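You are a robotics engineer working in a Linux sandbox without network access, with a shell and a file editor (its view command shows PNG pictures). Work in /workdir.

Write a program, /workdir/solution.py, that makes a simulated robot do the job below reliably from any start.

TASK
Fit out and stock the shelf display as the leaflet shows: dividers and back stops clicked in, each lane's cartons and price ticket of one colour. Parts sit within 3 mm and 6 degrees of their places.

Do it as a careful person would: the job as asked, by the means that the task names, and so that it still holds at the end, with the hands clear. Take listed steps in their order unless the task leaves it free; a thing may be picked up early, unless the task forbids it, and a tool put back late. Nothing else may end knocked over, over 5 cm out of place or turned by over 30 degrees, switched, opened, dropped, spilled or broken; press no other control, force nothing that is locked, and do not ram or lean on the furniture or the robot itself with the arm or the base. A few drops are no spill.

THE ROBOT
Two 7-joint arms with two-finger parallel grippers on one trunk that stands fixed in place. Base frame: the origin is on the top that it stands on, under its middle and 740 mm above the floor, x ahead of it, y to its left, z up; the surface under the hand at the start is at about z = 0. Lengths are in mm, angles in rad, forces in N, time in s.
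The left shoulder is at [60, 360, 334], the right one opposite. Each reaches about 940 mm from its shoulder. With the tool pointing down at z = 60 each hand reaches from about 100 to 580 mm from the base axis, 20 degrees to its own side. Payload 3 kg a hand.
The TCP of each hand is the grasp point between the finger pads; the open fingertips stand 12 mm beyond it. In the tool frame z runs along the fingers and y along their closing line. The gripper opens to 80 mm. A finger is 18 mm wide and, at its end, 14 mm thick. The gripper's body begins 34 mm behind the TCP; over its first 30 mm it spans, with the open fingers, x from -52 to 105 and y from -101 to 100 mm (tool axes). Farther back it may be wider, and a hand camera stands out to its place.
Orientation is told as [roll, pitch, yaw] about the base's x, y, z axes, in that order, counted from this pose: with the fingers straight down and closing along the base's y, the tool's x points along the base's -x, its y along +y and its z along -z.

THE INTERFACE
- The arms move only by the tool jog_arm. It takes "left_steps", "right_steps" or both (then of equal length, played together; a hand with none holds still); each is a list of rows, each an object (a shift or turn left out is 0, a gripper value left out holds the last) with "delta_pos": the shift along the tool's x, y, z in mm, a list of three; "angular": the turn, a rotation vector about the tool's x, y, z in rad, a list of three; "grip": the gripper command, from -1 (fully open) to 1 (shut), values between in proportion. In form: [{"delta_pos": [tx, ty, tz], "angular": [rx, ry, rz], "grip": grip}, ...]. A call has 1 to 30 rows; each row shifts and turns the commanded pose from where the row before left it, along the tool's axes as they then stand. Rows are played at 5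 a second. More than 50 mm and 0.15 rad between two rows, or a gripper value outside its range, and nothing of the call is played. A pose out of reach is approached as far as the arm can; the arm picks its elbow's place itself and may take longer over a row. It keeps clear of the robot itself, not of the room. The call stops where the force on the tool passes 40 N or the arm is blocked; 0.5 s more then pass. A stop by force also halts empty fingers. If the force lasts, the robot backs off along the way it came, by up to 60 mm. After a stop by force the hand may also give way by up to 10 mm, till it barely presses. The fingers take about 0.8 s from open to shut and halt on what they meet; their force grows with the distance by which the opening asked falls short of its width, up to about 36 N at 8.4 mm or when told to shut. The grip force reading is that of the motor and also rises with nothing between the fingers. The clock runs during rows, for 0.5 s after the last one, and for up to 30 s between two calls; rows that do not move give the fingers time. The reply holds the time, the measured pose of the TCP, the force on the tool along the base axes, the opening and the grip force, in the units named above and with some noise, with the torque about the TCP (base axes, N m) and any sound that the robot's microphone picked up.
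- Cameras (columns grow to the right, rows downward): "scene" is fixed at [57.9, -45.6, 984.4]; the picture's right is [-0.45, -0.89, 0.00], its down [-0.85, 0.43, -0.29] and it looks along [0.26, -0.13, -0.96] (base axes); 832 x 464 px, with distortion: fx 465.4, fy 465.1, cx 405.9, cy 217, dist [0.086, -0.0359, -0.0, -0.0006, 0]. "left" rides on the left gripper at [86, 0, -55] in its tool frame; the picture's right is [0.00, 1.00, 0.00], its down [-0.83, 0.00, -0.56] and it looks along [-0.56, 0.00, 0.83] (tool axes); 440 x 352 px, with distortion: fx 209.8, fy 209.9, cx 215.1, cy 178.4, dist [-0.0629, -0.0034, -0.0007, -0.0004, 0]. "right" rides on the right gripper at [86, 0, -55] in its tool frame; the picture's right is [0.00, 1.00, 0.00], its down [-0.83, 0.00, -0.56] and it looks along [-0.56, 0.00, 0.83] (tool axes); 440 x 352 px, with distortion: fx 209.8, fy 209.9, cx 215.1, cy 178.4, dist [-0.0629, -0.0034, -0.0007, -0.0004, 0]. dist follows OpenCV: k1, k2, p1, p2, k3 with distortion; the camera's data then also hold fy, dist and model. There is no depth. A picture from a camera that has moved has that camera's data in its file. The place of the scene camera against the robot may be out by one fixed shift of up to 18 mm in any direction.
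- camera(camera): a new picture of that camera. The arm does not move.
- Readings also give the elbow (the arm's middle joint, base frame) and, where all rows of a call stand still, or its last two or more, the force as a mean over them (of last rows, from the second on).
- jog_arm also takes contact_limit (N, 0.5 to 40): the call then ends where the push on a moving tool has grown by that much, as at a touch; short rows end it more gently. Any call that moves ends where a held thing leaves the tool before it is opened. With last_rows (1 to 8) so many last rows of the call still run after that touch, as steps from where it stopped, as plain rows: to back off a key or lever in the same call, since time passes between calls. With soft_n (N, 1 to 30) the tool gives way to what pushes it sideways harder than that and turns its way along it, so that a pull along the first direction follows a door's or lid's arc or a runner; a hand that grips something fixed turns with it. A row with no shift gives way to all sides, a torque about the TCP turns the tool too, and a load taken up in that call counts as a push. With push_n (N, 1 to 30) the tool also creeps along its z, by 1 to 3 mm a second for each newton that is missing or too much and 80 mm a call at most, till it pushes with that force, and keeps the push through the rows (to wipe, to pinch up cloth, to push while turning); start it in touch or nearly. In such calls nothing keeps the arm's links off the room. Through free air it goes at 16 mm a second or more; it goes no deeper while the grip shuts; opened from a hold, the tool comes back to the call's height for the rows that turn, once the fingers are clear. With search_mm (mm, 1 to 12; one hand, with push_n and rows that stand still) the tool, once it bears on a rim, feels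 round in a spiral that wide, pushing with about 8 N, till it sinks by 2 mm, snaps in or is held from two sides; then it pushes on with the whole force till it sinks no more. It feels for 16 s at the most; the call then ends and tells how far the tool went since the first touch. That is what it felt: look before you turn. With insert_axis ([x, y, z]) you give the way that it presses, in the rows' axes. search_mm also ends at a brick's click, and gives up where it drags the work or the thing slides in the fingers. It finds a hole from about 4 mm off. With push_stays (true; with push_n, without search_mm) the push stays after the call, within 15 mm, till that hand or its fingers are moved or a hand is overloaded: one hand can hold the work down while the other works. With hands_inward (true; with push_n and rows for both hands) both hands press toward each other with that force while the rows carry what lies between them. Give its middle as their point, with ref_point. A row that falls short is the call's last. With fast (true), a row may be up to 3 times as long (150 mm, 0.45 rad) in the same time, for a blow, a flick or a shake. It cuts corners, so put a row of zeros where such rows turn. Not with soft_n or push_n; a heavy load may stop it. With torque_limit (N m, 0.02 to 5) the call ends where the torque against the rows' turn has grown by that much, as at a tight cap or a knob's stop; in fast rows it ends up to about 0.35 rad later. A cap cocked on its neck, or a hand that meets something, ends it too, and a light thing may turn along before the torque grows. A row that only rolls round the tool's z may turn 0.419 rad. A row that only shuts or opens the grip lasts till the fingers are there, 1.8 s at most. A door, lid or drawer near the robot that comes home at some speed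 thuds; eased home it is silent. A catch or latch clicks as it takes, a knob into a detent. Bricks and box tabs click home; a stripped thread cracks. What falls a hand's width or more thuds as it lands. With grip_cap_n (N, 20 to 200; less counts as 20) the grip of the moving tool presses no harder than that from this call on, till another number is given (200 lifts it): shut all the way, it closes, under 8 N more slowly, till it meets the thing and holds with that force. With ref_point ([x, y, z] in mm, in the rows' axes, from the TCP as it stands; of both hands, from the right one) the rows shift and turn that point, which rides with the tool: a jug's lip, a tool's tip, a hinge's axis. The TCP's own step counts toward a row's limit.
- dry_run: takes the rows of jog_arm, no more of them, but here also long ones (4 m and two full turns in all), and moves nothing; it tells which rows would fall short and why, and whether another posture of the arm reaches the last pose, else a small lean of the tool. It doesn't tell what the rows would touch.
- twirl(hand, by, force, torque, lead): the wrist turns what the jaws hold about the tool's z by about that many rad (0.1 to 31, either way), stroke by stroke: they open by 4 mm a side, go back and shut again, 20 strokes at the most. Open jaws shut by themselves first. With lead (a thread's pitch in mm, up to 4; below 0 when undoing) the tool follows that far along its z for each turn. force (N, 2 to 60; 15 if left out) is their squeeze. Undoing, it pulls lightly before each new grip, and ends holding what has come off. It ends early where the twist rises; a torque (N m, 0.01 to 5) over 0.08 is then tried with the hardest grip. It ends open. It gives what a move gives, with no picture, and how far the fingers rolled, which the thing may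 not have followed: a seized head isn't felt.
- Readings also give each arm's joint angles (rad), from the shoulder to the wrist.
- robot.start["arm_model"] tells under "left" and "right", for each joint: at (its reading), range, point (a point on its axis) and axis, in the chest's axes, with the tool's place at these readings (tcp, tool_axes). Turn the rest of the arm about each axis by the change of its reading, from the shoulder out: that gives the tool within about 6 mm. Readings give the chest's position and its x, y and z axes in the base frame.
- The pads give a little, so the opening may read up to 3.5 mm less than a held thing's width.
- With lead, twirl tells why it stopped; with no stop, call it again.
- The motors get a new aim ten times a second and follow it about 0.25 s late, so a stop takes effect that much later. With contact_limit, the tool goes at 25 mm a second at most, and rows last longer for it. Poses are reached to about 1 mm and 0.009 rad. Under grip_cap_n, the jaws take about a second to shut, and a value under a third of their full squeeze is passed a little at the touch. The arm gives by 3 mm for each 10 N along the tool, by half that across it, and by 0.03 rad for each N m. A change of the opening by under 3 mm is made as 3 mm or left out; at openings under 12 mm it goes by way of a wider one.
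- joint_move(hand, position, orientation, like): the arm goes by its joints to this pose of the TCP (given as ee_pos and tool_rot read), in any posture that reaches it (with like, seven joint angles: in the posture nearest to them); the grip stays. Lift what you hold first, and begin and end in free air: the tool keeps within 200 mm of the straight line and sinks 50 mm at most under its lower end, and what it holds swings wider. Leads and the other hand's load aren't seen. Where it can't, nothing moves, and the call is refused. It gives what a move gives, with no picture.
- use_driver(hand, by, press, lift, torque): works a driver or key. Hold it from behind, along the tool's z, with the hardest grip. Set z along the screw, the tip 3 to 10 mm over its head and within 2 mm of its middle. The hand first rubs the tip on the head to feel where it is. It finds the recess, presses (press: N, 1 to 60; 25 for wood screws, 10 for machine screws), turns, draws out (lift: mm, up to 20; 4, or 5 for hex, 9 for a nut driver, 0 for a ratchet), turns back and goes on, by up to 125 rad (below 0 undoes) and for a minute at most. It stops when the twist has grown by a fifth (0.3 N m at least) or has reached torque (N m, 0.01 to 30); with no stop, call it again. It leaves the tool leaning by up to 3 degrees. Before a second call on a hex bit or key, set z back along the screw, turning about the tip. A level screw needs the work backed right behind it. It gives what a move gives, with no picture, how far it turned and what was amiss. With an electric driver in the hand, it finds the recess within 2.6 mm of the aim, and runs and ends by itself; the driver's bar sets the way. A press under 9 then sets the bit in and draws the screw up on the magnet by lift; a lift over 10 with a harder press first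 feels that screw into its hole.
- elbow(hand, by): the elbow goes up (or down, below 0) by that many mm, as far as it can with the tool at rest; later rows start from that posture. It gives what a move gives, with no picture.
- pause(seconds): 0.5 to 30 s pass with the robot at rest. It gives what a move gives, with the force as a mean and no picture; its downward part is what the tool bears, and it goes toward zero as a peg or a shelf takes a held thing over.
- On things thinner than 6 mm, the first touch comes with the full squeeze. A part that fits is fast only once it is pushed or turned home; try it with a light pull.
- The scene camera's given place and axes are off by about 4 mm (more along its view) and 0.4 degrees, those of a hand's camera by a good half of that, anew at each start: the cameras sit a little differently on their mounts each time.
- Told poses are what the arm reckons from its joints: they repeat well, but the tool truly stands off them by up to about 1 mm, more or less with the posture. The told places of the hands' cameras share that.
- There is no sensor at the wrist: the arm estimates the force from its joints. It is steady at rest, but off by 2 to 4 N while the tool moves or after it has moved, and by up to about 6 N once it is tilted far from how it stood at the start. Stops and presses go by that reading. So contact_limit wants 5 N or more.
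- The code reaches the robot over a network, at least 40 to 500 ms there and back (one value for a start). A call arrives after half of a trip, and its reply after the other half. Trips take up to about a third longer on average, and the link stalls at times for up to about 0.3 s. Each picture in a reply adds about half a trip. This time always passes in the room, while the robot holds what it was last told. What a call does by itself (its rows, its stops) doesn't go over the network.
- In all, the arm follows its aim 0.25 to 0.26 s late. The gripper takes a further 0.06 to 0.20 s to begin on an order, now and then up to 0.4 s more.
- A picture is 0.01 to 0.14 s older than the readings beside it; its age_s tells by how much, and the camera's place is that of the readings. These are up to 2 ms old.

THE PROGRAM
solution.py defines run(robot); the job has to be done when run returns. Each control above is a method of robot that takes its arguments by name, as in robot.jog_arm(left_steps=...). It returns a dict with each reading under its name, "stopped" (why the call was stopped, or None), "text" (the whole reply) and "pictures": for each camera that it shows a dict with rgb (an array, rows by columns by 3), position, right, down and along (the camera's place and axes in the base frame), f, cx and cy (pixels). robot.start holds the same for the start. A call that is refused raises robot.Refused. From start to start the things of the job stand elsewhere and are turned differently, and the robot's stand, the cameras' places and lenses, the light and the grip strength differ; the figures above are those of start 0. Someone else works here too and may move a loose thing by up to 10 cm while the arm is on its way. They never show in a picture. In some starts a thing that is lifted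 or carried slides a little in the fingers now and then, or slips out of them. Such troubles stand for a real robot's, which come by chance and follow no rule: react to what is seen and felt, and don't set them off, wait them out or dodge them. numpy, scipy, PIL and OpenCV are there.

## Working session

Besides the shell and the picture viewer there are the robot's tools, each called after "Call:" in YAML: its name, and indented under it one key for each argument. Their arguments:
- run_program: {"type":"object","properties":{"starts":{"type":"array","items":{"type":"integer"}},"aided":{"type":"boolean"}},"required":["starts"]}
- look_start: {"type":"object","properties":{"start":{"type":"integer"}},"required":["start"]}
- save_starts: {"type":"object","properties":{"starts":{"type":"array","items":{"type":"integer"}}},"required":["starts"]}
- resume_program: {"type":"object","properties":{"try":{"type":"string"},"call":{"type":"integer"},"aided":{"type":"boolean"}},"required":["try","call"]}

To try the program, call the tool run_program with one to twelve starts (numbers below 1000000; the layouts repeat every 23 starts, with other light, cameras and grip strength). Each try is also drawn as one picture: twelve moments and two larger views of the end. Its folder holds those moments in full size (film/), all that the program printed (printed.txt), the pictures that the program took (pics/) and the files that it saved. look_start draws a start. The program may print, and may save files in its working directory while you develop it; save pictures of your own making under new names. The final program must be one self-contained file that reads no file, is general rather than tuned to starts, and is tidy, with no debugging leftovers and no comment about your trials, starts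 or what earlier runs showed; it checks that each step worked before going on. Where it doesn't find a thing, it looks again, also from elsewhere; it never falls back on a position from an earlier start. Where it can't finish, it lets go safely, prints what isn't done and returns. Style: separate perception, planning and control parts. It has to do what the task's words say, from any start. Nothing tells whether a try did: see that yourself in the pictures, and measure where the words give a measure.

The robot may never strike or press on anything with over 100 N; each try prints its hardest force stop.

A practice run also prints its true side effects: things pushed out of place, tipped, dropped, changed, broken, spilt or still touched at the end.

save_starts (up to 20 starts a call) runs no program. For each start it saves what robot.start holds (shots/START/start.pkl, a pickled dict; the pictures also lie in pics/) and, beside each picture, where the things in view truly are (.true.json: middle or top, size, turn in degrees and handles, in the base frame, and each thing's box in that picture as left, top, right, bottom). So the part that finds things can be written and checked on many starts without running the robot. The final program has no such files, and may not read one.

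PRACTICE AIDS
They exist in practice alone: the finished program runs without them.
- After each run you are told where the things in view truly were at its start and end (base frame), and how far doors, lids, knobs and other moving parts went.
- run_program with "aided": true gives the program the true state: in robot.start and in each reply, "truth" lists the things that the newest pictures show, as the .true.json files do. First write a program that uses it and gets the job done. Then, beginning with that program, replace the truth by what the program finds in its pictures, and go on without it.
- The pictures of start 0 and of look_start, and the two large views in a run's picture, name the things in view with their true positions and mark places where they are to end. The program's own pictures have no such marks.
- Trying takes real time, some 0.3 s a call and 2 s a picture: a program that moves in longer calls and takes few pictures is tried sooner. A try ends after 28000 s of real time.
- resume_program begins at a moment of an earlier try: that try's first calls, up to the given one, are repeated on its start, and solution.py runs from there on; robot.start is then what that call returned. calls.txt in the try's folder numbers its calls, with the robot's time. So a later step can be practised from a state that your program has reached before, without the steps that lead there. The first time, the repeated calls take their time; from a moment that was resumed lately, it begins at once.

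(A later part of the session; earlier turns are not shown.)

```bash
cd /workdir; cat src/l_job.py src/e_zwatch.py
```

```text
# =============================================================================
# THE JOB
# =============================================================================

MOST_SETBACKS = 10  # for each of the leaflet's steps
MOST_DRAGS = 6
SWEEPS = np.linspace((950, 1080), (190, 310), 4).T  # where the cameras go, counted from the wall on the right


class Job:
    def __init__(self, robot):
        self.rig, self.place = Rig(robot), Workplace()
        self.arms, self.watch = Arms(self.rig, self.place), Watch(self.place)
        self.handler = Handler(self.arms, self.watch)
        self.drags = 0
        self.turns = itertools.cycle((0.0, 0.6, -0.6))

    def run(self):
        self.survey()
        if self.place.missing():
            print(f"Nothing is done, as this was not found: {', '.join(self.place.missing())}.")
        else:
            self.assemble()

    def survey(self):
        """Finds the kit, from more places if need be, and calibrates the cameras on it."""
        rig, place = self.rig, self.place
        views = [rig.view(hand, rig.robot.start["pictures"][hand]) for hand in HANDS]
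        self._calibrate(views, {view.hand: rough_mount(view, rig.told_mount[view.hand]) for view in views}, [])
        place.note_walls(views)
        for hand in HANDS:
            self.arms.rise(hand, TALLEST + 50)
        for columns in SWEEPS:
            views += self.arms.sweep(place.right + columns)
            place.note_walls(views)
            place.read_survey(views)
            if place.marks():
                self._calibrate(views, rig.mount, place.marks())
                place.read_survey(views)
            if not place.missing() and not place.lost:
                break

    def _calibrate(self, views, mounts, marks):
        self.rig.mount = calibrate(views, mounts, marks, self.place.things() if marks else Boxes())
        for view in views:
            view.mount_at(self.rig.mount[view.hand])

    def assemble(self):
        """Goes through the leaflet's steps, and once more through those that could not be done."""
        for _ in range(2):
            self.take_steps()
        if self.arms.hold:
            self.attempt(self.handler.let_go)
        for hand in HANDS:
            self.attempt(self.arms.park, hand)
        for seat in self.place.open_seats(SEATS):
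            print(f"Not done: the {seat.kind.name} at {seat.pose[:2, 3]} on the base.")

    def take_steps(self):
        """Takes the earliest step that is not done, and looks whether what stands loose in the display is still right."""
        place, chances = self.place, [3] * len(STEPS)
        while due := [k for k, step in enumerate(STEPS) if chances[k] and place.open_seats(step)]:
            step = STEPS[due[0]]
            self.fill(step)
            chances[due[0]] = 0 if place.open_seats(step) else chances[due[0]] - 1
            if not step[0].kind.clicks:
                self.attempt(self.look_again, place.base[:3, 3], 0.0)

    def fill(self, step):
        """Fills the seats of one step."""
        place, setbacks, may_drag, may_search = self.place, 0, True, True
        for _ in range(6 * len(step) + MOST_SETBACKS):
            seats = place.open_seats(step)
            if self.arms.hold:
                way = way_to_leave(place, self.arms.hold) if self.arms.hold.tries < 10 else None
                done = self.attempt(self.handler.leave, *way) if way else self.attempt(self.handler.let_go)
            elif not seats or setbacks >= MOST_SETBACKS:
                return
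            else:
                early = early_drag(place) if may_drag and self.drags < MOST_DRAGS else None
                carry = early or next_carry(place, seats) or freeing_drag(place, seats) or rescue(place, seats)
                if carry:
                    done = self.attempt(self.handler.perform, carry)
                elif may_search:
                    done = self.attempt(self.search, seats)
                else:
                    return
                self.drags += bool(early)
                may_drag, may_search = bool(early) or not done, bool(carry)
            setbacks += not done

    def attempt(self, action, *arguments):
        """Tries an action; after a setback the hands draw back and the cameras look again."""
        try:
            action(*arguments)
            return True
        except Setback as setback:
            print(setback)
            point = setback.point
        for _ in range(3):
            try:
                self.arms.check_hold()
                self.handler.withdraw()
                if point is not None:
                    self.look_again(point, next(self.turns))
                break
            except Setback as setback:
                print(setback)
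                point = point if setback.point is None else setback.point
        return False

    def look_again(self, point, turn):
        """Looks at a spot from three sides, and over the whole bench if a part is missing there."""
        views = self.arms.look_round(point, 290, yaw_of(self.place.base) + turn + SIDES)
        self.watch.update(views, point)
        if self.place.lost:
            self.watch.update(views + self.arms.sweep(self.place.right + SWEEPS[0]), point)

    def search(self, seats):
        """With no way to go on, looks from nearer and from other sides at the parts needed, and on the boards."""
        place = self.place
        needed = dict.fromkeys(place.lost + [part for seat in seats for part in place.candidates(seat)])
        points = [part.middle() for part in needed] + [where[:3, 3] for where in place.boards.values()]
        for k, point in enumerate(points):
            if place.lost or k < len(needed):
                self.watch.update(self.arms.look_round(point, 230, (1.05, np.pi, -1.05)), point)


def run(robot):
    Job(robot).run()


# =============================================================================
# PERCEPTION: keeping up with what moves
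# =============================================================================

FOUND = 0.3  # the least score of a part that is found anew
NEIGHBOURHOOD = 150.0
STRAYING = {FENCE: 1.8, TICKET: 2.0, CARTON: 2.3, HEADER: 4.2}  # a leaning part seems shifted as far as its top is
FREE_STANDING = [(STOP, "purple")] + [(CARTON, colour) for colour in LANE_COLOURS]


@dataclass
class Sighting(Fit):
    """A part's fit, how well the colours bear it out (0 for white parts), and a score from all the evidence."""
    tint: float
    score: float

    def is_above(self, match):
        return self.seen >= ENOUGH_EDGES and self.match >= match

    def is_below(self, match):
        return self.seen >= ENOUGH_EDGES and self.match < match

    def is_gone(self):
        return self.is_below(0.25) and self.tint <= 0


class Watch:
    """Keeps what is known of the workplace in step with new pictures."""

    def __init__(self, place):
        self.place = place

    def locate(self, part, views, doubt, free=False, turned=np.eye(4)):
        """Fits a part near its known pose; only a `free` fit changes its height and its tilt."""
        kind, where, others = part.kind, part.pose @ turned, self.place.things([part])
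        doubts = (doubt, doubt, 2 * doubt / kind.size[:2].max(), min(doubt, 4.0), *[min(doubt / 35, 0.12)] * 2)
        count = 6 if free else 3
        for _ in range(4 if free else 1):
            found = fit(part.edges, kind.boxes, where, views, doubts[:count], ALL_MOVES[:count], others)
            where, is_steady = found.pose, not differ(kind, where, found.pose, 1.0, 0.03)
            if is_steady:
                break
        where = right_way_up(views, part, where, others)
        tint = 0.0 if part.colour == "white" else agreement(views, kind, part.colour, where, others)
        trust = 0.64 if part.colour == "white" else ramp(tint, 0, 0.5)
        match = found.match * (1 - 0.25 * (kind is TICKET) * ramp(where[2, 2], -0.3, -0.7))  # they seldom land on their heads
        return Sighting(where, match, found.seen, tint, trust * match * found.seen / (found.seen + 60))

    def review(self, part, views, doubt=1.5):
        """A sighting of a part as it is thought to rest, unless it is seen much better in some other way."""
        kind, near = part.kind, self.locate(part, views, doubt)
        ends = [np.eye(4)] + [kind.upside_down] * (kind is TICKET and not is_upright(part.pose))
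        leans = (0.0, -0.22, 0.22) if kind in (FENCE, TICKET) else (0.0,)
        far = [self.locate(part, views, 2.5 if lean else 7.0, True, end @ pose(turn=rot_x(lean)))
               for end in ends for lean in leans]
        lead = 0.0 if differ(kind, part.pose, self.place.settled(kind, part.pose), 3.0, 0.25) else 0.15
        far = [one for one in far if one.beats(near, lead) and self.place.could_rest(part, one.pose)]
        return max(far, key=lambda one: one.match, default=near)

    def locate_board(self, board, views, doubt):
        """A board's pose as these pictures give it, its height included; None if they show that it is not there."""
        place, where, fixed = self.place, self.place.boards[board], self.place.fixtures(board)
        if board is not BASE and not fixed:
            return where
        model, others = place.model(board), place.things([board] + fixed)
        near, far = (fit(*model, where, views, (by, by, by / 120, 0.8), LEVEL_MOVES, others) for by in (1.5, doubt))
        found = far if far.match > 1.15 * near.match else near
        if found.seen < 2 * ENOUGH_EDGES:
            return where
        if found.match < 0.3:
            return None
        place.move(board, found.pose)
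        return found.pose

    def _find_board(self, board, views):
        """Looks all over for a board that someone has moved; a holder is known by the coloured parts in its clips."""
        place, before = self.place, self.place.boards[board]
        if board is BASE:
            return find_base(views)
        guesses = [where @ like @ inverse(part.pose) @ before for part in place.fixtures(board) if part.colour != "white"
                   for _, where in find_loose(views, part.kind, part.colour, part.kind.rests[:1], place.holder_height, Boxes())
                   for like in part.kind.likenesses]
        return find_holder(place.model(board), [guess for guess in guesses
                                                if np.all(np.array(apart(before, guess)) < (150, 1.5))], views)

    def locate_held(self, part, held, view, lead):
        """A part's pose in the tool's frame. It counts as having slid down if that matches better by `lead`."""
        (x, y, z), tcp, where = view.tool[:3, :3].T, view.tool[:3, 3], view.tool @ held
        others = self.place.things()

        def fitted(guess, direction, *doubts):
            moves = np.array([[*direction, 0, 0, 0], [0, 0, 0, *y], [*np.cross(y, direction), 0, 0, 0], [*y, 0, 0, 0],
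                              [0, 0, 0, *x], [0, 0, 0, *z]])
            return fit(part.edges, part.kind.boxes, guess, [view], (*doubts, 0.8, 0.012, 0.012), moves, others, tcp)

        across, down = unit(np.cross(y, apply(where, part.kind.middle) - view.eye)), unit(y * y[2] - Z)
        still = fitted(where, across, 1.5, 0.02, 0.9)
        if still.seen < ENOUGH_EDGES:
            return held
        slid = [fitted(shifted(where, by * down), down, 4.0, 0.15, 0.9) for by in (3, 10, 17)]
        slid.append(fitted(where, across, 3.0, 0.25, 1.5))
        slid = [one for one in slid if one.match > still.match + lead and one.beats(still, 0.0)
                and part.kind.boxes.at(one.pose).distance(apply(view.tool, PAD_POINTS)).min() < 0]
        return inverse(view.tool) @ max(slid, key=lambda one: one.match, default=still).pose

    def locate_offered(self, part, where, view, giving):
        """The pose of a part that the other hand holds out."""
        return fit(part.edges, part.kind.boxes, where, [view], (3, 3, 0.03, 3, 0.03, 0.03), ALL_MOVES, giving).pose

    def surprises(self, view, point):
        """Spots near a point where a picture misses a free-standing part, or shows one where none is known."""
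        place = self.place
        spots = [part.middle() for part in place.parts if (part.kind, part.colour) in FREE_STANDING and not part.seat
                 and is_near(part.middle(), point) and self.locate(part, [view], 4.0).is_gone()]
        known = Boxes.joined(part.boxes() for part in place.parts).grown(6.0)
        rest = view.without(known)
        known += (LEAFLET_BOXES.at(place.leaflet) + BASE_BULK.at(place.base) + FOOT_ROOM).grown(15.0)
        for _, colour in FREE_STANDING:
            patches = cv2.morphologyEx((rest.votes(colour) > 0.8).astype(np.uint8), cv2.MORPH_OPEN, np.ones((7, 7)))
            _, _, stats, centres = cv2.connectedComponentsWithStats(patches)
            for area, centre in zip(stats[1:, cv2.CC_STAT_AREA], centres[1:]):
                spot = view.at_height(centre, 30.0)
                size = area * (np.linalg.norm(spot - view.eye) / view.focal[0]) ** 2
                if (size > 700 and is_near(spot, point) and place.is_open_ground(spot)
                        and not known.blocks(view.eye, spot[None])[0]):
                    spots.append(spot)
        return spots

    def update(self, views, point):
        """Goes by pictures from several sides of a point: finds the boards and the parts there anew."""
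        place = self.place
        for board, before in list(place.boards.items()):
            if self.locate_board(board, views, 8.0) is None and (where := self._find_board(board, views)) is not None:
                place.move(board, where)
                place.homes[board] = place.boards[board] @ inverse(before) @ place.homes[board]
        sightings = {part: self.review(part, views, 6.0 if part.is_loose() else 1.5)
                     for part in place.parts if is_near(part.middle(), point, 90.0)}
        for part, found in sightings.items():
            if found.is_above(0.45):
                self._accept(part, found.pose, not is_near(part.middle(), point) or found.seen < 2 * ENOUGH_EDGES)
        doubtful = {part: found for part, found in sightings.items() if found.is_gone() or found.is_below(due_match(part))}
        unseen = [part for part in place.parts if (part.kind, part.colour) in FREE_STANDING and not part.seat
                  and not (part in sightings and sightings[part].seen >= ENOUGH_EDGES)]
        for part in self._search(views, doubtful, unseen):
            if part in doubtful and doubtful[part].is_gone() and doubtful[part].is_below(0.15):
                place.lose(part)

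    def _accept(self, part, where, is_rough=False):
        """Notes a part where it is seen; one that needs no click and stands well within an open seat counts as seated."""
        place, kind = self.place, part.kind
        if part.seat and not has_strayed(kind, part.pose, where, is_rough):
            return
        settled = place.settled(kind, where)
        place.note(part, where if differ(kind, where, settled, 1.8, 0.06) else settled)
        for seat in [] if kind.clicks else place.open_seats(SEATS):
            home = place.base @ seat.pose
            if part in place.candidates(seat) and not differ(kind, home, where, 0.8 * STRAYING[kind], 0.06):
                place.note(part, home, seat)

    def _search(self, views, doubtful, unseen):
        """Looks for lost, doubtful and unseen parts wherever no other is known; returns those that were not found."""
        place, sought = self.place, self.place.lost + list(doubtful) + unseen
        for kind, colour in sorted({(part.kind, part.colour) for part in sought}, key=lambda one: (-one[0].size.sum(), one[1])):
            owners = [part for part in sought if (part.kind, part.colour) == (kind, colour)]
            may_have_fallen = any(part not in unseen for part in owners)
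            for score, where in Watch(place.without(doubtful))._strangers(views, kind, colour, may_have_fallen)[:len(owners)]:
                part = min(owners, key=lambda one: misplacement(kind, one.pose, where)[0] + 500 * (one in unseen))
                if score > max(1.3 * doubtful[part].score if part in doubtful else 0.0, FOUND + 0.1 * (part in unseen)):
                    owners.remove(part)
                    sought.remove(part)
                    self._accept(part, where)
        return sought

    def _strangers(self, views, kind, colour, may_have_fallen):
        """Scores and poses of the parts of a kind that the pictures show besides the known ones, the surest first."""
        place = self.place
        alike = Boxes.joined(part.boxes() for part in place.parts if part.colour == colour).grown(2.0)
        masked = [view.without(alike + LEAFLET_TILES.at(place.leaflet) if colour == "white" else alike) for view in views]
        flat = [where for _, where in find_loose(masked, kind, colour, kind.rests, place.floor_at, place.things())[:4]]
        found = [self.review(Part(kind, colour, where), views) for where in flat + place.sockets(kind) * may_have_fallen]
        for spot in likely_spots(masked, colour, place.is_open_ground(MAP_POINTS)) if may_have_fallen else ():
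            found += [self.review(Part(kind, colour, where), views) if kind is TICKET else
                      self.locate(Part(kind, colour, where), views, 4.0, free=True)
                      for where in tumbled_poses(masked, kind, colour, spot, place.solid())]
        stranger = Part(kind, colour, None)
        return separate([(one.score, one.pose) for one in found
                         if place.could_rest(stranger, one.pose) and place.is_open_ground(apply(one.pose, kind.middle))], kind)


def right_way_up(views, part, where, others):
    """A block's outline leaves open which end is its top: the upper one, unless its print tells otherwise."""
    kind = part.kind
    if len(kind.likenesses) == 1 or kind is TICKET:
        return where
    lead = print_lead(views, kind, part.colour, where, others) if kind.heading and abs(where[2, 2]) < 0.9 else where[2, 2]
    return where @ kind.upside_down if lead < -0.02 else where


def due_match(part):
    """How well a part should match to be trusted where it is; white parts and stops show poorly in their sockets."""
    if part.is_loose():
        return 0.45
    return 0.0 if part.colour == "white" or part.kind is STOP else 0.3 if part.seat else 0.45


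def is_near(spot, point, more=0.0):
    return np.linalg.norm((spot - point)[:2]) < NEIGHBOURHOOD + more


def has_strayed(kind, home, where, is_rough):
    """Whether a part that is seen at this pose has left its place, or leans in it."""
    return differ(kind, home, where, *((4.2, 0.14) if is_rough or kind.clicks else (STRAYING[kind], 0.09)))


def differ(kind, a, b, distance, angle):
    """Whether two poses of a part lie farther apart than this."""
    return bool(np.any(np.array(misplacement(kind, a, b)) > (distance, angle)))
```

```bash
cd /workdir; cat src/g_grasps.py src/h_rig.py
```

```text
# =============================================================================
# PLANNING: grasps, and how a hand gets to a part or to its place
# =============================================================================

HEADROOM = 32.0  # how far a travelling hand or load stays above the parts
TAKING_PLAY, LEAST_PLAY = 2.5, 1.2  # between an open finger and a part: to take it, and at the very least
OUT_OF_REACH_COST = 20.0
TIP_ROOM = 0.7  # between the fingertips and what a flat part lies on
NUDGE = 1.2  # how far an opening finger may push a part in the next lane
# Ways up from a grasp: the heading from the line away from the shoulder, the length along it, and the tool's outward lean.
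SLANTS = [(0, 0, 0), (0, 70, 0), (0, 60, -0.35), (0, 70, 0.35), (0, 100, -0.6), (0, 130, 0.6), (np.pi, 70, 0),
          *[(turn, length, lean) for length, lean in ((70, 0), (70, -0.4), (140, 0)) for turn in (1.3, -1.3)]]


@dataclass(eq=False)
class Grasp:
    """The tool's pose in a part's frame, the part's width there, and its `span` if it stands askew between the pads.

    Only a firm grasp puts a part into its seat."""
    tool: np.ndarray
    width: float
    span: float
    cost: float
    firm: bool


def pinching_tool(tip, closing, along):
    return pose(np.array(tip) - FINGER_REACH * along, np.column_stack([np.cross(closing, along), closing, along]))


def pinches(kind, axis, width, tips, leans, cost=0.0, toward=-Z, skew=0.0, firm=True):
    """Grasps with the fingertips at these points, leaning about their closing line by some degrees from a direction.

    Those that leave the pads too little to hold, or bring the palm against the part, are left out."""
    found = []
    for tip, lean, closing in itertools.product(tips, np.radians(leans), (axis, -axis)):
        tool = pinching_tool(tip, closing, rot_of(lean * axis) @ toward)
        pads = [apply(tool, PAD_POINTS + side * (width / 2 - 0.5) * Y) for side in (-1, 1)]
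        held = min((kind.boxes.distance(pad).min(1) < 0).sum() for pad in pads)
        if held >= 15 and PALM.at(tool).gap(kind.boxes) > 2:
            tool = pose(turn=rot_z(skew)) @ tool
            span = 2 * np.abs(kind.boxes.at(inverse(tool)).corners()[..., 1]).max() if skew else width
            found.append(Grasp(tool, width, span, cost + abs(lean) + 25 / held, firm))
    return found


def both_ways(*values):
    return sorted({side * value for value in values for side in (-1, 1)}, key=abs)


def flat_pinches(kind, axis, width, spot, normal):
    """Grasps of a flat part's edges, for when it lies on either face."""
    depth = kind.size @ normal / 2 - TIP_ROOM
    return [grasp for side in (-1, 1) for grasp in
            pinches(kind, axis, width, [spot - side * depth * normal], [0], toward=-side * normal, firm=False)]


def divider_grasps(kind):
    leans = both_ways(0, 15, 30, 40)
    return (pinches(kind, X, 7, [(0, 9, 31)], leans) + pinches(kind, X, 7, [(0, 28, 33), (0, -14, 27)], leans, 0.6)
            + pinches(kind, X, 7, [(0, 58, 34), (0, -45, 20)], both_ways(0, 10, 25), 1.0, firm=False)
            + flat_pinches(kind, Z, 50, np.array([0, 55, 25]), X))


def stop_grasps(kind):
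    return (pinches(kind, Y, 4, [(0, -15, 42)], both_ways(0, 15, 30, 45))
            + pinches(kind, Y, 4, [(x, -15, 46) for x in (-9, 0, 9)], both_ways(0, 15, 30), 0.8)
            + pinches(kind, X, 36, [(0, y, 50) for y in (-20, -15, -10)], both_ways(0, 20), 1.0, firm=False)
            + pinches(kind, X, 36, [(0, y, 3) for y in (-4, 4, 9)], both_ways(0, 15, 30), toward=-Y, firm=False)
            + pinches(kind, X, 36, [(0, -9.3, 7.7)], [45], 1.0, toward=-Y, firm=False)
            + pinches(kind, X, 36, [(0, -2, 9)], (50, 30, 10, -10, -30), toward=Y, firm=False)
            + pinches(kind, Z, 6, [(x, 5, 3) for x in (-12.5, 12.5)], both_ways(0, 15, 30, 45), 0.8, toward=-Y, firm=False)
            + [grasp for side in (-1, 1) for axis, width, y, z in ((Z, 6, 7, 3), (Y, 4, -15, 48)) for grasp in
               pinches(kind, axis, width, [(6 * side, y, z)], both_ways(0, 15), toward=-side * X, firm=False)])


def fence_grasps(kind):
    leans = both_ways(0, 8, 15, 30, 45)
    return (pinches(kind, Y, 3, [(0, 0, 21), (0, 0, 27)], leans)
            + pinches(kind, Y, 3, [(x, 0, 25) for x in (-13, 13)], leans, 0.6)
            + pinches(kind, X, 44, [(0, 0, 24)], leans)
            + pinches(kind, X, 44, [(0, y, 30) for y in (-5, 0, 5)], leans, 0.4)
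            + flat_pinches(kind, X, 44, np.array([0, 0, 10]), Y))


def carton_grasps(kind):
    leans = both_ways(0, 8, 15, 30, 45, 60)
    return (pinches(kind, X, 50, [(0, 0, 54)], leans) + pinches(kind, X, 50, [(0, 0, 61)], leans, 0.2)
            + pinches(kind, X, 50, [(0, 0, 67)], leans, 0.6) + pinches(kind, X, 50, [(0, 0, 72.7)], leans, 1.0)
            + pinches(kind, X, 50, [(0, y, z) for y, z in ((-8, 68), (8, 68), (-9, 75), (9, 75))], leans, 1.2)
            + pinches(kind, Y, 34, [(0, 0, 62)], leans, 0.2) + pinches(kind, Y, 34, [(0, 0, 69)], leans, 0.8)
            + pinches(kind, Y, 34, [(x, 0, 64) for x in (-15, 15)], leans, 0.7))


def ticket_grasps(kind):
    leans = both_ways(0, 4, 8, 14, 22, 30, 40, 50, 58)
    return (pinches(kind, X, 48, [(0, 0, 16), (0, 0, 22)], leans)
            + pinches(kind, X, 48, [(0, y, z) for y in (-4, 4) for z in (17, 22)], leans, 0.5)
            + pinches(kind, Y, 3, [(0, 0, 16)], both_ways(0, 15, 30))
            + flat_pinches(kind, X, 48, np.array([0, 0, 6]), Y))


def clip_grasps(kind):
    return pinches(kind, Y, 10, [(0, 0, 1.5)], [0]) + pinches(kind, X, 26, [(0, 0, 1.5)], [0], 0.3)


GRASPS = {DIVIDER: divider_grasps(DIVIDER), STOP: stop_grasps(STOP), FENCE: fence_grasps(FENCE),
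          CARTON: carton_grasps(CARTON), TICKET: ticket_grasps(TICKET),
          HEADER: pinches(HEADER, Y, 4, [(0, 0, 106)], both_ways(0, 15, 30)),
          **{kind: pinches(kind, Y, kind.size[1], [(0, 0, max(1.5, kind.size[2] - 14))], [0]) for kind, _ in BASE.handles},
          **{kind: clip_grasps(kind) for kind, _ in TRAY.handles}}


def rough_grasps(kind, where, around, play=TAKING_PLAY):
    """Grasps that go by how a part happens to lie, some as deep as the fingers get; they free it from a tight spot."""
    def deepest(top, lean):
        along, fingers, depth = rot_of(np.radians(lean) * axis) @ toward, finger_boxes(width + 2 * play), 0.0
        for more in 13 / 2 ** np.arange(6):
            tool = pinching_tool(top + (depth + more) * toward + TIP_ROOM * down, axis, along)
            depth += more * (fingers.at(tool).gap(around) > 0)
        return depth

    down, around, found = -where[2, :3], around.at(inverse(where)), []
    around = around[around.distance(kind.middle) < kind.size.max() / 2 + 60]
    points = np.vstack([kind.skin[0], *kind.boxes.corners()]) - kind.middle
    for axis, width in zip(np.eye(3), kind.size):
        if width < FULL_OPENING - 10 and abs(axis @ down) < 0.85:
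            toward = unit(down - (axis @ down) * axis)
            across = np.cross(axis, toward)
            for share, lean in itertools.product(both_ways(0, 0.3, 0.6, 0.9), both_ways(0, 12, 25, 40, 55)):
                aside = share * (points @ across).max()
                level = (points @ toward)[np.abs(points @ across - aside) < 9].min(initial=(points @ toward).max())
                top = kind.middle + level * toward + aside * across
                tips = [top + depth * toward for depth in np.unique(np.minimum((7, 14, 26), deepest(top, lean))) if depth]
                found += pinches(kind, axis, width, tips, [lean], 1 + abs(share), toward, firm=False)
    return found + (skew_grasps(kind) if kind is CARTON and is_upright(where) else [])


@functools.cache
def skew_grasps(kind):
    """Grasps that turn a standing block square between the pads; beyond 20 degrees it jams unless they reach deeper."""
    found = []
    for axis, width, skews in ((X, 50, (10, 20)), (Y, 34, (10, 20, 24, 26, 27, 28, 29, 30))):
        for skew, lean in itertools.product(both_ways(*skews), both_ways(25, 45, 50, 55)):
            needed = 0.8 * max(abs(skew) - 20, 0)
            for depth in np.arange(needed, -1, -1.6):
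                tip = 54 * Z + depth * np.sign(lean) * np.cross(Z, axis)
                found += pinches(kind, axis, width, [tip], [lean], 2.5 + abs(skew) / 60 + 0.6 * (needed - depth),
                                 skew=np.radians(skew), firm=False)
    return found


def touches(part):
    """Grasps of no width, in which the shut fingers bear on a part's body: on its middle, or toward one of its ends."""
    body, found = part.boxes(), []
    halves = (body.axes[0] * body.half[0]).T
    top, length = halves[np.abs(body.axes[0][2]).argmax()], halves[body.half[0].argmax()]
    for share, yaw, lean in itertools.product(both_ways(0, 0.7), np.arange(12) * np.pi / 6, both_ways(0, 0.3, 0.6, 0.9)):
        spot = body.middle[0] + np.sign(top[2]) * top + share * length
        tool = pose(spot, rot_z(yaw) @ rot_y(lean) @ TOOL_DOWN) @ pose((9 * np.sign(lean), 0, -FINGER_REACH))
        if hand_boxes(0).at(shifted(tool, 6 * Z)).gap(body) > 0.5:
            found.append(Grasp(inverse(part.pose) @ tool, 0, 0, abs(lean) + 2 * abs(share), False))
    return found


@dataclass
class Access:
    """How a hand gets down to a grasp: tool poses from over the `height` on, and postures for the first of them."""
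    hand: str
    grasp: Grasp
    opening: float
    height: float
    tools: list
    joints: np.ndarray
    costs: np.ndarray

    @property
    def cost(self):
        return self.costs[0]


class Station:
    """A pose at which a part can be taken or left, with what stands round it.

    `rim` is the height of the socket or clip there, and `cost` that of the part's further way."""

    def __init__(self, place, part, where, cost=0.0, seat=None, rim=0.0):
        self.part, self.where, self.cost, self.seat, self.rim = part, where, cost, seat, rim
        self.board = place.board_under(apply(where, part.kind.middle))
        self.on_board = inverse(place.boards[self.board]) @ where if self.board else None
        self.room = place.room()
        self.fine = self.room + place.things([part]) + FOOT_ROOM
        beside = [other for other in place.parts if other.seat and other.kind is part.kind and not part.kind.clicks]
        self.snug = (self.room + place.things([part] + beside) + FOOT_ROOM
                     + Boxes.joined(other.boxes() for other in beside).grown(-NUDGE * X))
        self.coarse = self.room + place.things([part], fine=False)
        self.spaces = {hand: Space(hand, self.coarse, PARKED) for hand in HANDS}
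        self.failures = Counter(hand for hand, spot in place.out_of_reach if np.linalg.norm(spot - where[:3, 3]) < 20)
        self.play = LEAST_PLAY if self.board is BASE and where is part.pose and part in place.parts else TAKING_PLAY
        self.finger_room = functools.cache(self._finger_room)
        self.postures = functools.cache(self._postures)
        self.access = functools.cache(self._access)

    def rough_grasps(self, most=160):
        """A fair choice of the rough grasps for which the hand has room here."""
        found = [grasp for grasp in rough_grasps(self.part.kind, self.where, self.snug, self.play) if self.fits(grasp, True)]
        return [found[k] for k in np.random.default_rng(0).permutation(len(found))[:most]]

    def fits(self, grasp, taking):
        return (grasp.firm or not self.seat) and self.finger_room(grasp)[0] >= grasp.span + 2 * self.play * taking

    def _finger_room(self, grasp):
        """The widest useful opening that fits there, and what the tightness costs."""
        tool = self.where @ grasp.tool
        palm_room = PALM.at(tool).gap(self.fine) if tool[2, 2] < -0.45 else 0
        if palm_room > 2:
            tool = tool if grasp.firm else shifted(tool, Z)
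            for play, room in ((7, 1.5), (5, 1.5), (3.5, 1.5), (TAKING_PLAY, 1), (1.6, 0), (LEAST_PLAY, 0)):
                opening = min(grasp.span + 2 * play, FULL_OPENING)
                nudges = play == LEAST_PLAY
                if finger_boxes(opening).at(tool).gap(self.snug if nudges else self.fine) > room:
                    return opening, 1.0 / play + nudges + 1.5 * np.exp(-palm_room / 4)
        return 0.0, np.inf

    def _postures(self, hand, grasp):
        return self.spaces[hand].rated_postures([self.where @ grasp.tool], near_work=True)

    def least_cost(self, hand, grasp, taking):
        """A cost that the access with this hand and grasp will not fall below."""
        if not self.fits(grasp, taking):
            return np.inf
        tightness = self.finger_room(grasp)[1]
        return tightness + self.postures(hand, grasp)[1].min(initial=np.inf) + OUT_OF_REACH_COST * self.failures[hand]

    def _ways_up(self, hand, grasp, opening):
        """Chains of tool poses: straight up, or else slanting off, as near the arm's own foot or at full stretch."""
        tool = self.where @ grasp.tool
        body = hand_boxes(opening) + self.part.kind.boxes.at(inverse(grasp.tool))
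        outward = unit((tool[:3, 3] - SHOULDER[hand]) * (1, 1, 0))
        for (turn, length, lean), height in itertools.product(SLANTS, (TALLEST_PART, TALLEST_LOOSE)):
            top = moved(tool, np.concatenate([length * rot_z(turn) @ outward, lean * np.cross(Z, outward)]))
            top = shifted(top, (height + HEADROOM - body.at(top).corners()[..., 2].min()) * Z)
            lows = [[shifted(tool, low * Z)] for low in (35, 55, 85) if low < top[2, 3] - tool[2, 3]]
            detour = 0.003 * length + abs(lean) + 0.8 * (height < TALLEST_PART)
            yield height, [[tool, *low, top] for low in (lows if length else [[]])], detour

    def _is_free(self, tools, grasp, opening):
        load = self.part.kind.boxes.at(inverse(grasp.tool))
        for tool in spaced(tools, 15)[1:]:
            aside = np.linalg.norm(tool[:2, 3] - tools[0][:2, 3]) > 1
            if (PALM.at(tool).gap(self.fine) < 2 + 3 * aside
                    or finger_boxes(opening).at(tool).gap(self.snug) < 4 * aside
                    or load.at(tool).gap(self.coarse if aside else self.room) < 1 + 5 * aside):
                return False
        return hand_boxes(opening).at(tools[-1]).gap(self.fine) > 15

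    def _access(self, hand, grasp):
        opening, tightness = self.finger_room(grasp)
        start, least = self.postures(hand, grasp)
        found, extra = [], tightness + OUT_OF_REACH_COST * self.failures[hand]
        for height, chains, detour in self._ways_up(hand, grasp, opening):
            for tools in chains:
                joints, costs = self.spaces[hand].rated_postures(spaced(tools, 50), near_work=True, start=start[:30:2])
                if not len(joints):
                    break
                if self._is_free(tools, grasp, opening):
                    found.append(Access(hand, grasp, opening, height, tools[::-1], joints, costs + extra + detour))
                    break
            if found and (found[-1].cost < least[0] + extra + 1.2 or len(found) > 2):
                break
        return min(found, key=lambda access: access.cost, default=None)


# =============================================================================
# CONTROL: the robot's calls
# =============================================================================

class Setback(Exception):
    """A step did not work out; the job goes on from what it knows, after a new look at `point` if that is given."""

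    def __init__(self, what, point=None):
        super().__init__(what)
        self.point = point


class Rig:
    """The robot's controls in terms of poses, with its latest readings."""

    def __init__(self, robot):
        self.robot, self.reply = robot, robot.start
        self.aim = {hand: self.tool(hand) for hand in HANDS}
        self.told_mount = {hand: inverse(self.tool(hand)) @ View(robot.start["pictures"][hand]).camera
                           for hand in HANDS}
        self.mount = dict(self.told_mount)
        self.snaps = 0
        self.is_cramped = False  # whether the last jog ended at the limits of the arm itself

    def _call(self, control, **arguments):
        reply = getattr(self.robot, control)(**arguments)
        self.snaps += sum(line.startswith("heard") and "snap" in line for line in reply.get("text", "").splitlines())
        return reply

    def joints(self, hand):
        return np.array(self.reply[hand + "_joint angles"], float)

    def tool(self, hand):
        turn = Rotation.from_euler("xyz", self.reply[hand + "_tool_rot"]).as_matrix() @ TOOL_DOWN
        return pose(self.reply[hand + "_ee_pos"], turn)

    def opening(self, hand):
        return float(self.reply[hand + "_finger_gap"])

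    def force(self, hand):
        return np.array(self.reply[hand + "_force"], float)

    def view(self, hand, picture):
        view = View(picture, hand, self.opening(hand), {side: self.joints(side) for side in HANDS})
        view.tool = view.camera @ inverse(self.told_mount[hand])
        view.mount_at(self.mount[hand])
        return view

    def look(self, hand):
        return self.view(hand, self._call("camera", camera=hand)["pictures"][hand])

    def hop(self, hand, joints):
        """A short move by the joints; tells whether the robot took it on."""
        tool = tool_pose(hand, joints)
        angles = Rotation.from_matrix(tool[:3, :3] @ TOOL_DOWN).as_euler("xyz")
        try:
            self.reply = self._call("joint_move", hand=hand, position=tool[:3, 3].tolist(),
                                    orientation=angles.tolist(), like=joints.tolist())
        except self.robot.Refused:
            return False
        self.aim[hand] = self.tool(hand) if self.reply["stopped"] else tool
        if self.reply["stopped"]:
            raise Setback(f"the {hand} arm was {self.reply['stopped']}", self.aim[hand][:3, 3])
        return True

    def jog(self, hand, *tools, step=10.0, rest=0, **limits):
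        """Moves the tool along straight lines by `step` mm a row, and tells whether it got there."""
        chain = spaced([self.aim[hand], *tools], step)
        chain += chain[-1:] * rest
        for first in range(0, len(chain) - 1, 30):
            some = chain[first:first + 31]
            self.reply = self._call("jog_arm", **{hand + "_steps": rows_along(some)}, **limits)
            here, stopped = self.tool(hand), self.reply["stopped"] or ""
            lag = 0 if stopped or "push_n" in limits else apart(here, some[-1])[0]
            self.is_cramped = ("robot's body" in stopped or lag > 8 and "contact_limit" in limits
                               or lag > 2 and any("out of reach" in key for key in self.reply))
            if "row's line" in stopped:
                self.aim[hand] = min(spaced(some, 0.2), key=lambda tool: apart(tool, here)[0])
            else:
                self.aim[hand] = here if stopped or self.is_cramped or "push_n" in limits else some[-1]
            if stopped or self.is_cramped:
                return False
        return True

    def press(self, hand, force, *tools, rest=10, **feeling):
        """Pushes straight down, on the spot or along a way; tells whether feeling round has found a hole."""
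        down = (-self.aim[hand][2, :3]).tolist()
        self.jog(hand, *tools, step=3, rest=rest, push_n=force, insert_axis=down, **feeling)
        return "held from two sides" in (self.reply["stopped"] or "")

    def corrected(self, hand, tool):
        """What to aim at to reach a tool pose, given by how much the arm now lags behind its aim."""
        aim, here = self.aim[hand], self.tool(hand)
        return pose(tool[:3, 3] + aim[:3, 3] - here[:3, 3], aim[:3, :3] @ here[:3, :3].T @ tool[:3, :3])

    def set_fingers(self, hand, opening, **limits):
        command = float(np.clip(1 - 2 * opening / FULL_OPENING, -1, 1))
        self.reply = self._call("jog_arm", **{hand + "_steps": [{"grip": command}]}, **limits)


def rows_along(tools):
    changes = [inverse(a) @ b for a, b in zip(tools, tools[1:])]
    return [{"delta_pos": change[:3, 3].tolist(), "angular": rotvec_of(change[:3, :3]).tolist()} for change in changes]
```

```bash
cd /workdir; cat src/e_workplace.py; cat dev/load.py
```

```text
# =============================================================================
# PERCEPTION: what is known of the workplace
# =============================================================================

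BENCH_FRONT, BENCH_MIDDLE = -85.0, (350.0, -300.0, 0.0)
TALLEST = 270.0  # nothing on the bench stands higher than this
TALLEST_PART = 140.0
TALLEST_LOOSE = 90.0


@dataclass(eq=False)
class Part:
    kind: Kind
    colour: str
    pose: np.ndarray
    seat: Seat = None
    mishaps: Counter = field(default_factory=Counter)  # for each hand and grasp
    moves: int = 0

    @property
    def edges(self):
        return self.kind.edges[self.colour]

    @property
    def name(self):
        return self.kind.name if len(self.kind.colours) == 1 else f"{self.colour} {self.kind.name}"

    def boxes(self):
        return self.kind.boxes.at(self.pose)

    def middle(self):
        return apply(self.pose, self.kind.middle)

    def is_loose(self):
        """Whether it is neither in its seat nor in a clip."""
        return not self.seat and (self.kind in (CARTON, STOP) or not is_upright(self.pose))


class Workplace:
    """The bench and the things on it, as the pictures have shown them."""

    def __init__(self):
        self.ahead = self.right = 0.0
        self.leaflet = self.lanes = None
        self.boards, self.homes = {}, {}  # their poses now, and before the robot slid them
        self.parts, self.lost = [], []
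        self.out_of_reach = []  # hands, and the spots that they have failed to get to

    @property
    def base(self):
        return self.boards[BASE]

    def left(self):
        """Where the kit ends to the left; other people's things may stand beyond."""
        return max(board.plate.at(where).corners()[..., 1].max() for board, where in self.boards.items()) + 25

    def room(self, height=0.0):
        """Walls, leaflet and the bench, filled to a height; what is not known is taken to be full."""
        known = not self.missing()
        left = self.left() if known else -2500
        boxes = Boxes.spanning((BENCH_FRONT, 1500, -2500, 2500, -100, height if known else TALLEST_PART),
                               (self.ahead, 1500, -2500, 2500, 0, 2000), (-1000, 1500, -2500, self.right, 0, 2000),
                               (170, 400, left, 2500, 0, 75), (400, 1500, left, 2500, 0, TALLEST))
        return boxes + LEAFLET_BOXES.at(self.leaflet) if known else boxes

    def things(self, without=(), fine=True):
        """The boards and the parts."""
        boards = [(BASE_BULK if board is BASE and not fine else board.boxes).at(where)
                  for board, where in self.boards.items() if board not in without]
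        return Boxes.joined(boards + [part.boxes() for part in self.parts if part not in without])

    def candidates(self, seat):
        return [part for part in self.parts
                if part.kind is seat.kind and part.colour == seat.colour(self.lanes) and not part.seat]

    def open_seats(self, seats):
        return [seat for seat in seats if all(part.seat is not seat for part in self.parts)]

    def board_under(self, point):
        return next((board for board, where in self.boards.items()
                     if board.plate.at(where).distance((point[0], point[1], 1.0))[0] <= 0), None)

    def riders(self, board):
        return [part for part in self.parts if self.board_under(part.middle()) is board]

    def fixtures(self, board):
        """The parts that sit fast on a board: clicked into the base, or upright in a holder's clips."""
        if board is BASE:
            return [part for part in self.parts if part.seat and part.kind.clicks]
        return [part for part in self.riders(board) if part.kind not in (STOP, CARTON) and is_upright(part.pose)]

    def model(self, board):
        """The edges and boxes of a board with its fixtures."""
        fixed = [(part, inverse(self.boards[board]) @ part.pose) for part in self.fixtures(board)]
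        return (Edges.joined([BASE_EDGES] * (board is BASE) + [part.edges.at(where) for part, where in fixed]),
                Boxes.joined([board.boxes] + [part.kind.boxes.at(where) for part, where in fixed]))

    def move(self, board, where):
        """Notes a new pose of a board, and of the parts that ride on it."""
        where = flat_pose(*where[:2, 3], yaw_of(where))
        for part in self.riders(board):
            part.pose = where @ inverse(self.boards[board]) @ part.pose
        self.boards[board] = where

    def lose(self, part):
        part.seat = None
        self.parts = [other for other in self.parts if other is not part]
        self.lost.append(part)

    def note(self, part, where, seat=None):
        part.pose, part.seat = where, seat
        self.parts = [other for other in self.parts if other is not part] + [part]
        self.lost = [other for other in self.lost if other is not part]

    def without(self, parts):
        other = copy.copy(self)
        other.parts = [part for part in self.parts if part not in parts]
        return other

    def after_move(self, board, where):
        other = copy.copy(self)
        other.parts, other.boards = [copy.copy(part) for part in self.parts], dict(self.boards)
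        other.move(board, where)
        return other

    def floor_at(self, point):
        """The height of what a thing would lie on there, or None beyond the kit's part of the bench."""
        if not (BENCH_FRONT < point[0] < self.ahead and self.right < point[1] < 640):
            return None
        board = self.board_under(point)
        return board.height if board else 0.0

    def holder_height(self, point):
        """The same for a thing that stands on a holder, wherever that may be."""
        return None if self.floor_at(point) is None else BOARD

    def settled(self, kind, where):
        """The nearest pose in which a part rests squarely on what is under it."""
        rest, middle = kind.rest_of(where), apply(where, kind.middle)
        square = flat_pose(0, 0, yaw_of(where @ inverse(rest)), self.floor_at(middle) or 0.0) @ rest
        return shifted(square, (middle - apply(square, kind.middle)) * (1, 1, 0))

    def is_open_ground(self, points):
        """For each point, whether a part of the kit could be at that spot."""
        x, y = points[..., 0], points[..., 1]
        return ((BENCH_FRONT < x) & (x < self.ahead) & (self.right < y) & (y < self.left() + 100)
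                & (LEAFLET_BOXES.at(self.leaflet).distance(points * (1, 1, 0) + 30 * Z).min(-1) > 5))

    def solid(self, without=()):
        """The bench, the leaflet, the boards' plates and the parts."""
        plates = Boxes.joined(board.plate.at(where) for board, where in self.boards.items())
        return self.room()[:1] + LEAFLET_BOXES.at(self.leaflet) + plates + self.things([*without, *self.boards])

    def could_rest(self, part, where):
        """Whether a part at this pose would neither be sunk in something nor float."""
        boxes, solid = part.kind.boxes.at(where), self.solid([part])
        return boxes.gap(solid) > -4.5 and boxes.at(pose(-6.5 * Z)).gap(solid + self.things([part])) < -2

    def sockets(self, kind):
        """The poses of the empty seats and clips for a kind of part."""
        poses = ([self.base @ seat.pose for seat in SEATS if seat.kind is kind]
                 + [where @ stand for board, where in self.boards.items() for other, stand in board.stands if other is kind])
        return [where for where in poses
                if all(misplacement(kind, where, part.pose)[0] > 15 for part in self.parts if part.kind is kind)]

    def note_walls(self, views):
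        """The walls stand where the bench is seen to end, and beyond wherever the arms have been."""
        arms = np.vstack([sphere_places(hand, views[0].joints[hand]) for hand in HANDS])
        radius = np.tile(SPHERES[:, 3], 2)
        ahead, right = bench_ends(views)
        self.ahead, self.right = max(ahead, (arms[:, 0] + radius).max()), min(right, (arms[:, 1] - radius).min())

    def read_survey(self, views):
        """Finds the kit as it was laid out; loose parts that are not found count as lost."""
        self.leaflet, self.lanes = find_leaflet(views)
        headers = find_loose(views, HEADER, "yellow", HEADER.rests[:1], self.holder_height, Boxes())[:2]
        racks = [where @ like @ inverse(RACK.stands[-1][1]) for _, where in headers for like in HEADER.likenesses]
        stops = find_loose(views, STOP, "purple", STOP.rests[:1], self.holder_height, Boxes())[:3]
        trays = [where @ inverse(stand) for _, where in stops for stand in TRAY_STOPS]
        poses = {BASE: find_base(views), RACK: find_holder(holder_model(RACK), racks, views),
                 TRAY: find_holder(holder_model(TRAY), trays, views)}
        self.boards = {board: where for board, where in poses.items() if where is not None}
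        self.homes = dict(self.boards)
        self.parts = [Part(kind, kind.colours[0], where @ stand)
                      for board, where in self.boards.items() for kind, stand in board.stands]
        tickets = [part for part in self.parts if part.kind is TICKET]
        for ticket, colour in zip(tickets, ticket_colours(views, [part.pose for part in tickets], self.things(tickets))):
            ticket.colour = colour
        self.lost = []
        for kind, colour, count in [(STOP, "purple", 3)] + [(CARTON, colour, 2) for colour in LANE_COLOURS]:
            found = find_loose(views, kind, colour, kind.rests, self.floor_at, self.things())
            found = [Part(kind, colour, where) for score, where in found[:count] if score > 0.12]
            self.parts += found
            self.lost += [Part(kind, colour, pose(BENCH_MIDDLE)) for _ in range(count - len(found))]

    def missing(self):
        """What has not been found and cannot be done without."""
        return ["leaflet"] * (self.leaflet is None) + [board.name for board in (BASE, RACK, TRAY) if board not in self.boards]

    def marks(self):
        """Things that stand flat and sharp enough to calibrate the cameras on."""
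        return ([(BASE_EDGES[::2] if board is BASE else holder_model(board)[0], where) for board, where in self.boards.items()]
                + [(part.edges, part.pose) for part in self.parts if part.kind is CARTON and part.pose[2, 2] > 0.999])
import glob,pickle,sys,time,json
_src=''.join(open(f).read() for f in sorted(glob.glob('/workdir/src/*.py')))
open('/tmp/_all.py','w').write(_src)
exec(compile(_src,'/tmp/_all.py','exec'))
np.set_printoptions(precision=2,suppress=True,linewidth=170)
def rundir(run): return glob.glob(f'/workdir/runs/{run:03d}_*')[0] if isinstance(run,int) else f'/workdir/runs/{run[0]:03d}_start{run[1]}'
def log(run): return pickle.load(open(rundir(run)+'/log.pkl','rb'))
def startof(run): return int(rundir(run).split('start')[-1].split('_')[0])
def shots(run):
    S=pickle.load(open(rundir(run)+'/shots.pkl','rb'))
    for s in S:
        if s['rgb'].ndim<3: s['rgb']=cv2.imdecode(s['rgb'],1)
    return S
def start(s): return pickle.load(open(f'/workdir/shots/{s}/start.pkl','rb'))
def toolof(rd,h): return pose(rd[h+'_ee_pos'],Rotation.from_euler('xyz',rd[h+'_tool_rot']).as_matrix()@TOOL_DOWN)
class _R: pass
def rigof(st):
    r=_R(); r.start=st; return Rig(r)
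def viewsof(run,calib=True,S=None,ncal=10):
    S=shots(run) if S is None else S
    if isinstance(run,int) and run<10: g=rigof(start(startof(run)))
    else: g=rigof({**S[0]['read'],'pictures':{'left':S[0],'right':S[1]}})
    V=[]
    for s in S:
        if s['cam']=='scene': continue
        g.reply=s['read']; v=g.view(s['cam'],s); v.truth=s['truth']; v.tag=s.get('tag'); v.call=s.get('call'); V.append(v)
    if calib:
        for h in HANDS:
            W=[v for v in V[:ncal] if v.hand==h and v.opening>60]
            if W: g.mount[h]=rough_mount(W[0],g.told_mount[h])
        g.mount=calibrate([v for v in V[:ncal] if v.opening>60],g.mount,[])
        for v in V: v.mount_at(g.mount[v.hand])
    return g,V
def save(ims,cols,name='/tmp/v.png'):
    ims=list(ims)
    H=max(i.shape[0] for i in ims);W=max(i.shape[1] for i in ims)
    ims=[np.pad(i,((0,H-i.shape[0]),(0,W-i.shape[1]),(0,0))) for i in ims]
    while len(ims)%cols: ims.append(np.zeros_like(ims[0]))
    cv2.imwrite(name,np.vstack([np.hstack(ims[i:i+cols]) for i in range(0,len(ims),cols)])[:,:,::-1])
def draw(v,trs=(),sc=3,crop=None,gain=1.3,text=None):
    im=cv2.resize((np.clip(v.rgb/255*gain,0,1)**.8*255).astype(np.uint8),None,fx=sc,fy=sc,interpolation=cv2.INTER_CUBIC)
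    for t in trs:
        for p,m in zip(t.pixel,t.matched()):
            cv2.circle(im,tuple(np.round(((p+.5)*sc-.5)*16).astype(int)),16 if sc>1.5 else 8,(0,255,0) if m>.4 else (255,0,0),-1,cv2.LINE_AA,4)
    if crop: im=im[int(max(crop[2],0)*sc):int(crop[3]*sc),int(max(crop[0],0)*sc):int(crop[1]*sc)]
    im=np.ascontiguousarray(im[::-1,::-1])
    if text is not None: cv2.putText(im,str(text),(4,16),0,.5,(255,255,0),1,cv2.LINE_AA)
    return im
def P(T): return None if T is None else np.array([*T[:3,3],np.degrees(yaw_of(T)),np.degrees(np.arccos(min(T[2,2],1)))]).round(1)
def D(T): return np.array([*T[:3,3],*np.degrees(rotvec_of(T[:3,:3]))]).round(2)
def layout(n):
    d=pickle.load(open(f'/workdir/dev/lay/{n}.pkl','rb')); W=Workplace(); K={k.name:k for k in (DIVIDER,STOP,FENCE,CARTON,TICKET,HEADER)}
    W.__dict__.update(_boards(d)); W.parts=[Part(K[k],c,T) for k,c,T in d['parts']]; return W
def _boards(d):
    d=dict(d); B={b.name:b for b in (BASE,RACK,TRAY)}
    if 'boards' in d:
        for k in ('boards','homes'): d[k]={B[n]:T for n,T in d[k].items()}
    else:
        d['boards']={b:d.pop(n) for n,b in B.items()}; d['homes']=dict(d['boards']); d.pop('base_home',None)
    return d
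def filled(W,seats):
    for seat in seats:
        W=W.without(W.candidates(seat)[:1]); W.parts.append(Part(seat.kind,seat.colour(W.lanes),W.base@seat.pose,seat))
    return W
KINDS={k.name:k for k in (DIVIDER,STOP,FENCE,CARTON,TICKET,HEADER)}
def states(run): return pickle.load(open(rundir(run)+'/states.pkl','rb'))
def placeof(state):
    W=Workplace(); d=_boards(state['place'])
    for key in('parts','lost'): d[key]=[Part(KINDS[k],c,T,None if s is None else SEATS[s]) for k,c,T,s in d[key]]
    W.__dict__.update(d); return W
class Run:
    """lazy views of a traced run, by call number"""
    def __init__(s,run):
        s.S=pickle.load(open(rundir(run)+'/shots.pkl','rb')); s.st=states(run); s.by={x['call']:x for x in s.S[2:]}
        a=[dict(x,rgb=cv2.imdecode(x['rgb'],1)) for x in s.S[:2]]
        s.rig=rigof({**a[0]['read'],'pictures':{'left':a[0],'right':a[1]}}); s.rig.mount=s.st[min(s.st)]['mount']; s.first=a
        s.trace=open(rundir(run)+'/trace.txt').read().split('\n')
    def view(s,call):
        x=s.by[call]; s.rig.reply=x['read']; v=s.rig.view(x['cam'],dict(x,rgb=cv2.imdecode(x['rgb'],1))); v.truth=x['truth']; v.call=call; return v
    def calls(s,a,b): return [c for c in s.by if a<=c<=b]
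    def place(s,call): return placeof(s.st[max(k for k in s.st if k<=call)])
def truepose(t,kind): return pose(np.array(t['centre'])-kind.middle,rot_z(np.radians(t['yaw'])))
def overlay(v,part,where,others=Boxes(),**k):
    return draw(v,[Traces(v,part.edges.at(where),others+part.kind.boxes.at(where),3)],**k)
TN={'divider':'divider','back stop':'stop','fence':'fence','carton':'carton','ticket':'ticket','header':'header'}
def case(name):
    d=pickle.load(open(f'/workdir/dev/cases/{name}.pkl','rb'))
    a=[dict(x,rgb=cv2.imdecode(x['rgb'],1)) for x in d['first']]
    rig=rigof({**a[0]['read'],'pictures':{'left':a[0],'right':a[1]}}); rig.mount=d['state']['mount']; V=[]
    for x in d['shots']:
        rig.reply=x['read']; v=rig.view(x['cam'],dict(x,rgb=cv2.imdecode(x['rgb'],1))); v.call=x['call']; V.append(v)
    W=placeof(d['state']); odd=[]
    for t in d['truth'].values():
        ks=[k for k,v in TN.items() if v in t['name']]
        if ks and t['centre'][2]<130 and min([np.linalg.norm(p.middle()-t['centre']) for p in W.parts if p.kind.name==ks[0]] or [999])>6: odd.append((KINDS[ks[0]],np.array(t['centre']),t['tilt'],t['yaw']))
    return W,V,d['point'],odd,list(d['truth'].values())
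def cropat(v,pt,r=45,sc=3,trs=(),text=None):
    c=np.clip(v.pixels(np.array(pt,float)),r,np.array(v.rgb.shape[1::-1])-r).astype(int)
    return draw(v,trs,sc=sc,crop=(c[0]-r,c[0]+r,c[1]-r,c[1]+r),text=text)
```

```bash
cd /workdir; dev/sb.sh 42 46 40; cat dev/sb.sh; cat dev/tx.sh; cat dev/res.sh
```

```text
160 ! back stop is not seen where it was
180 = back stop [298 -332 8 -91 0] 
244 CARRY back stop [296 -547 17 170 90] HO
259 ! fingers missed the back stop
272 = back stop [295 -555 17 170 90] 
272 CARRY back stop [295 -555 17 170 90] HO
277 ! back stop needs another grasp
277 CARRY back stop [294 -556 17 175 90] HO
282 ! back stop needs another grasp
282 CARRY back stop [294 -556 17 169 90] HO
286 ! back stop needs another grasp
286 CARRY back stop [294 -556 17 176 90] HO
290 ! back stop needs another grasp
290 CARRY back stop [294 -557 17 170 90] HO
294 ! back stop needs another grasp
294 CARRY back stop [294 -557 17 175 90] HO
299 ! back stop needs another grasp
299 CARRY back stop [294 -557 17 171 90] HO
303 ! back stop needs another grasp
303 CARRY back stop [294 -556 17 175 90] HO
307 ! back stop needs another grasp
877 SEARCH []
892 = back stop [295 -553 16 171 78] 
#!/bin/bash
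# sb.sh RUN START [maxlines]
grep -E "SETBACK|CHANGED|FIND|DROP|SEARCH|HANDOVER|Not done" /workdir/runs/$(printf %03d $1)_start$2/trace.txt | sed -E 's/^ *([0-9]+) +[0-9.]+ +/\1 /; s/SETBACK (the )?/! /; s/CHANGED/=/; s/PRINT //; s/([0-9])\.[0-9]?([] ])/\1\2/g; s/ +/ /g; s/\[ /[/g; s/ \]/]/g; s/ -> .*HANDOVER.*/ HO/; s/ on the base.//' | sed "s, | true, T,; s, dyaw,,; s, tilt,,; s,; the commanded.*,," | grep -v "Not done" | awk '/slipped/ && d {d=0; next} {d=/DROP/; print}' | awk '{k=$0; sub(/^[0-9]+ /,"",k); if (k==p) n++; else {if(n) printf " x%d",n+1; n=0; printf "\n%s",$0}; p=k} END{print ""}' | head -${3:-40}
#!/bin/bash
# tx.sh RUN START FROM TO [grep -v pattern]
awk -v a=$3 -v b=$4 '{ if ($1+0>0) n=$1+0; if (n>=a && n<=b) print }' /workdir/runs/$(printf %03d $1)_start$2/trace.txt | grep -v "${5:-zzzz}" | sed -E 's/ +/ /g; s/\[ /[/g; s/ \]/]/g; s/\. / /g; s/array//g' | cut -c1-${W:-170}
#!/bin/bash
# res.sh RUN START CALL COUNT -> build that resumes the job from a traced state
cd /workdir; python3 - "$@" <<'P'
import sys,pickle
r,s,c,n=map(int,sys.argv[1:5]); S=pickle.load(open(f'runs/{r:03d}_start{s}/states.pkl','rb')); pickle.dump(dict(state=S[c],count=n),open('/tmp/sv.pkl','wb'))
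P
python3 dev/embed.py /tmp/sv.pkl > /tmp/sv.py; dev/build.sh /tmp/sv.py dev/resume.py
```

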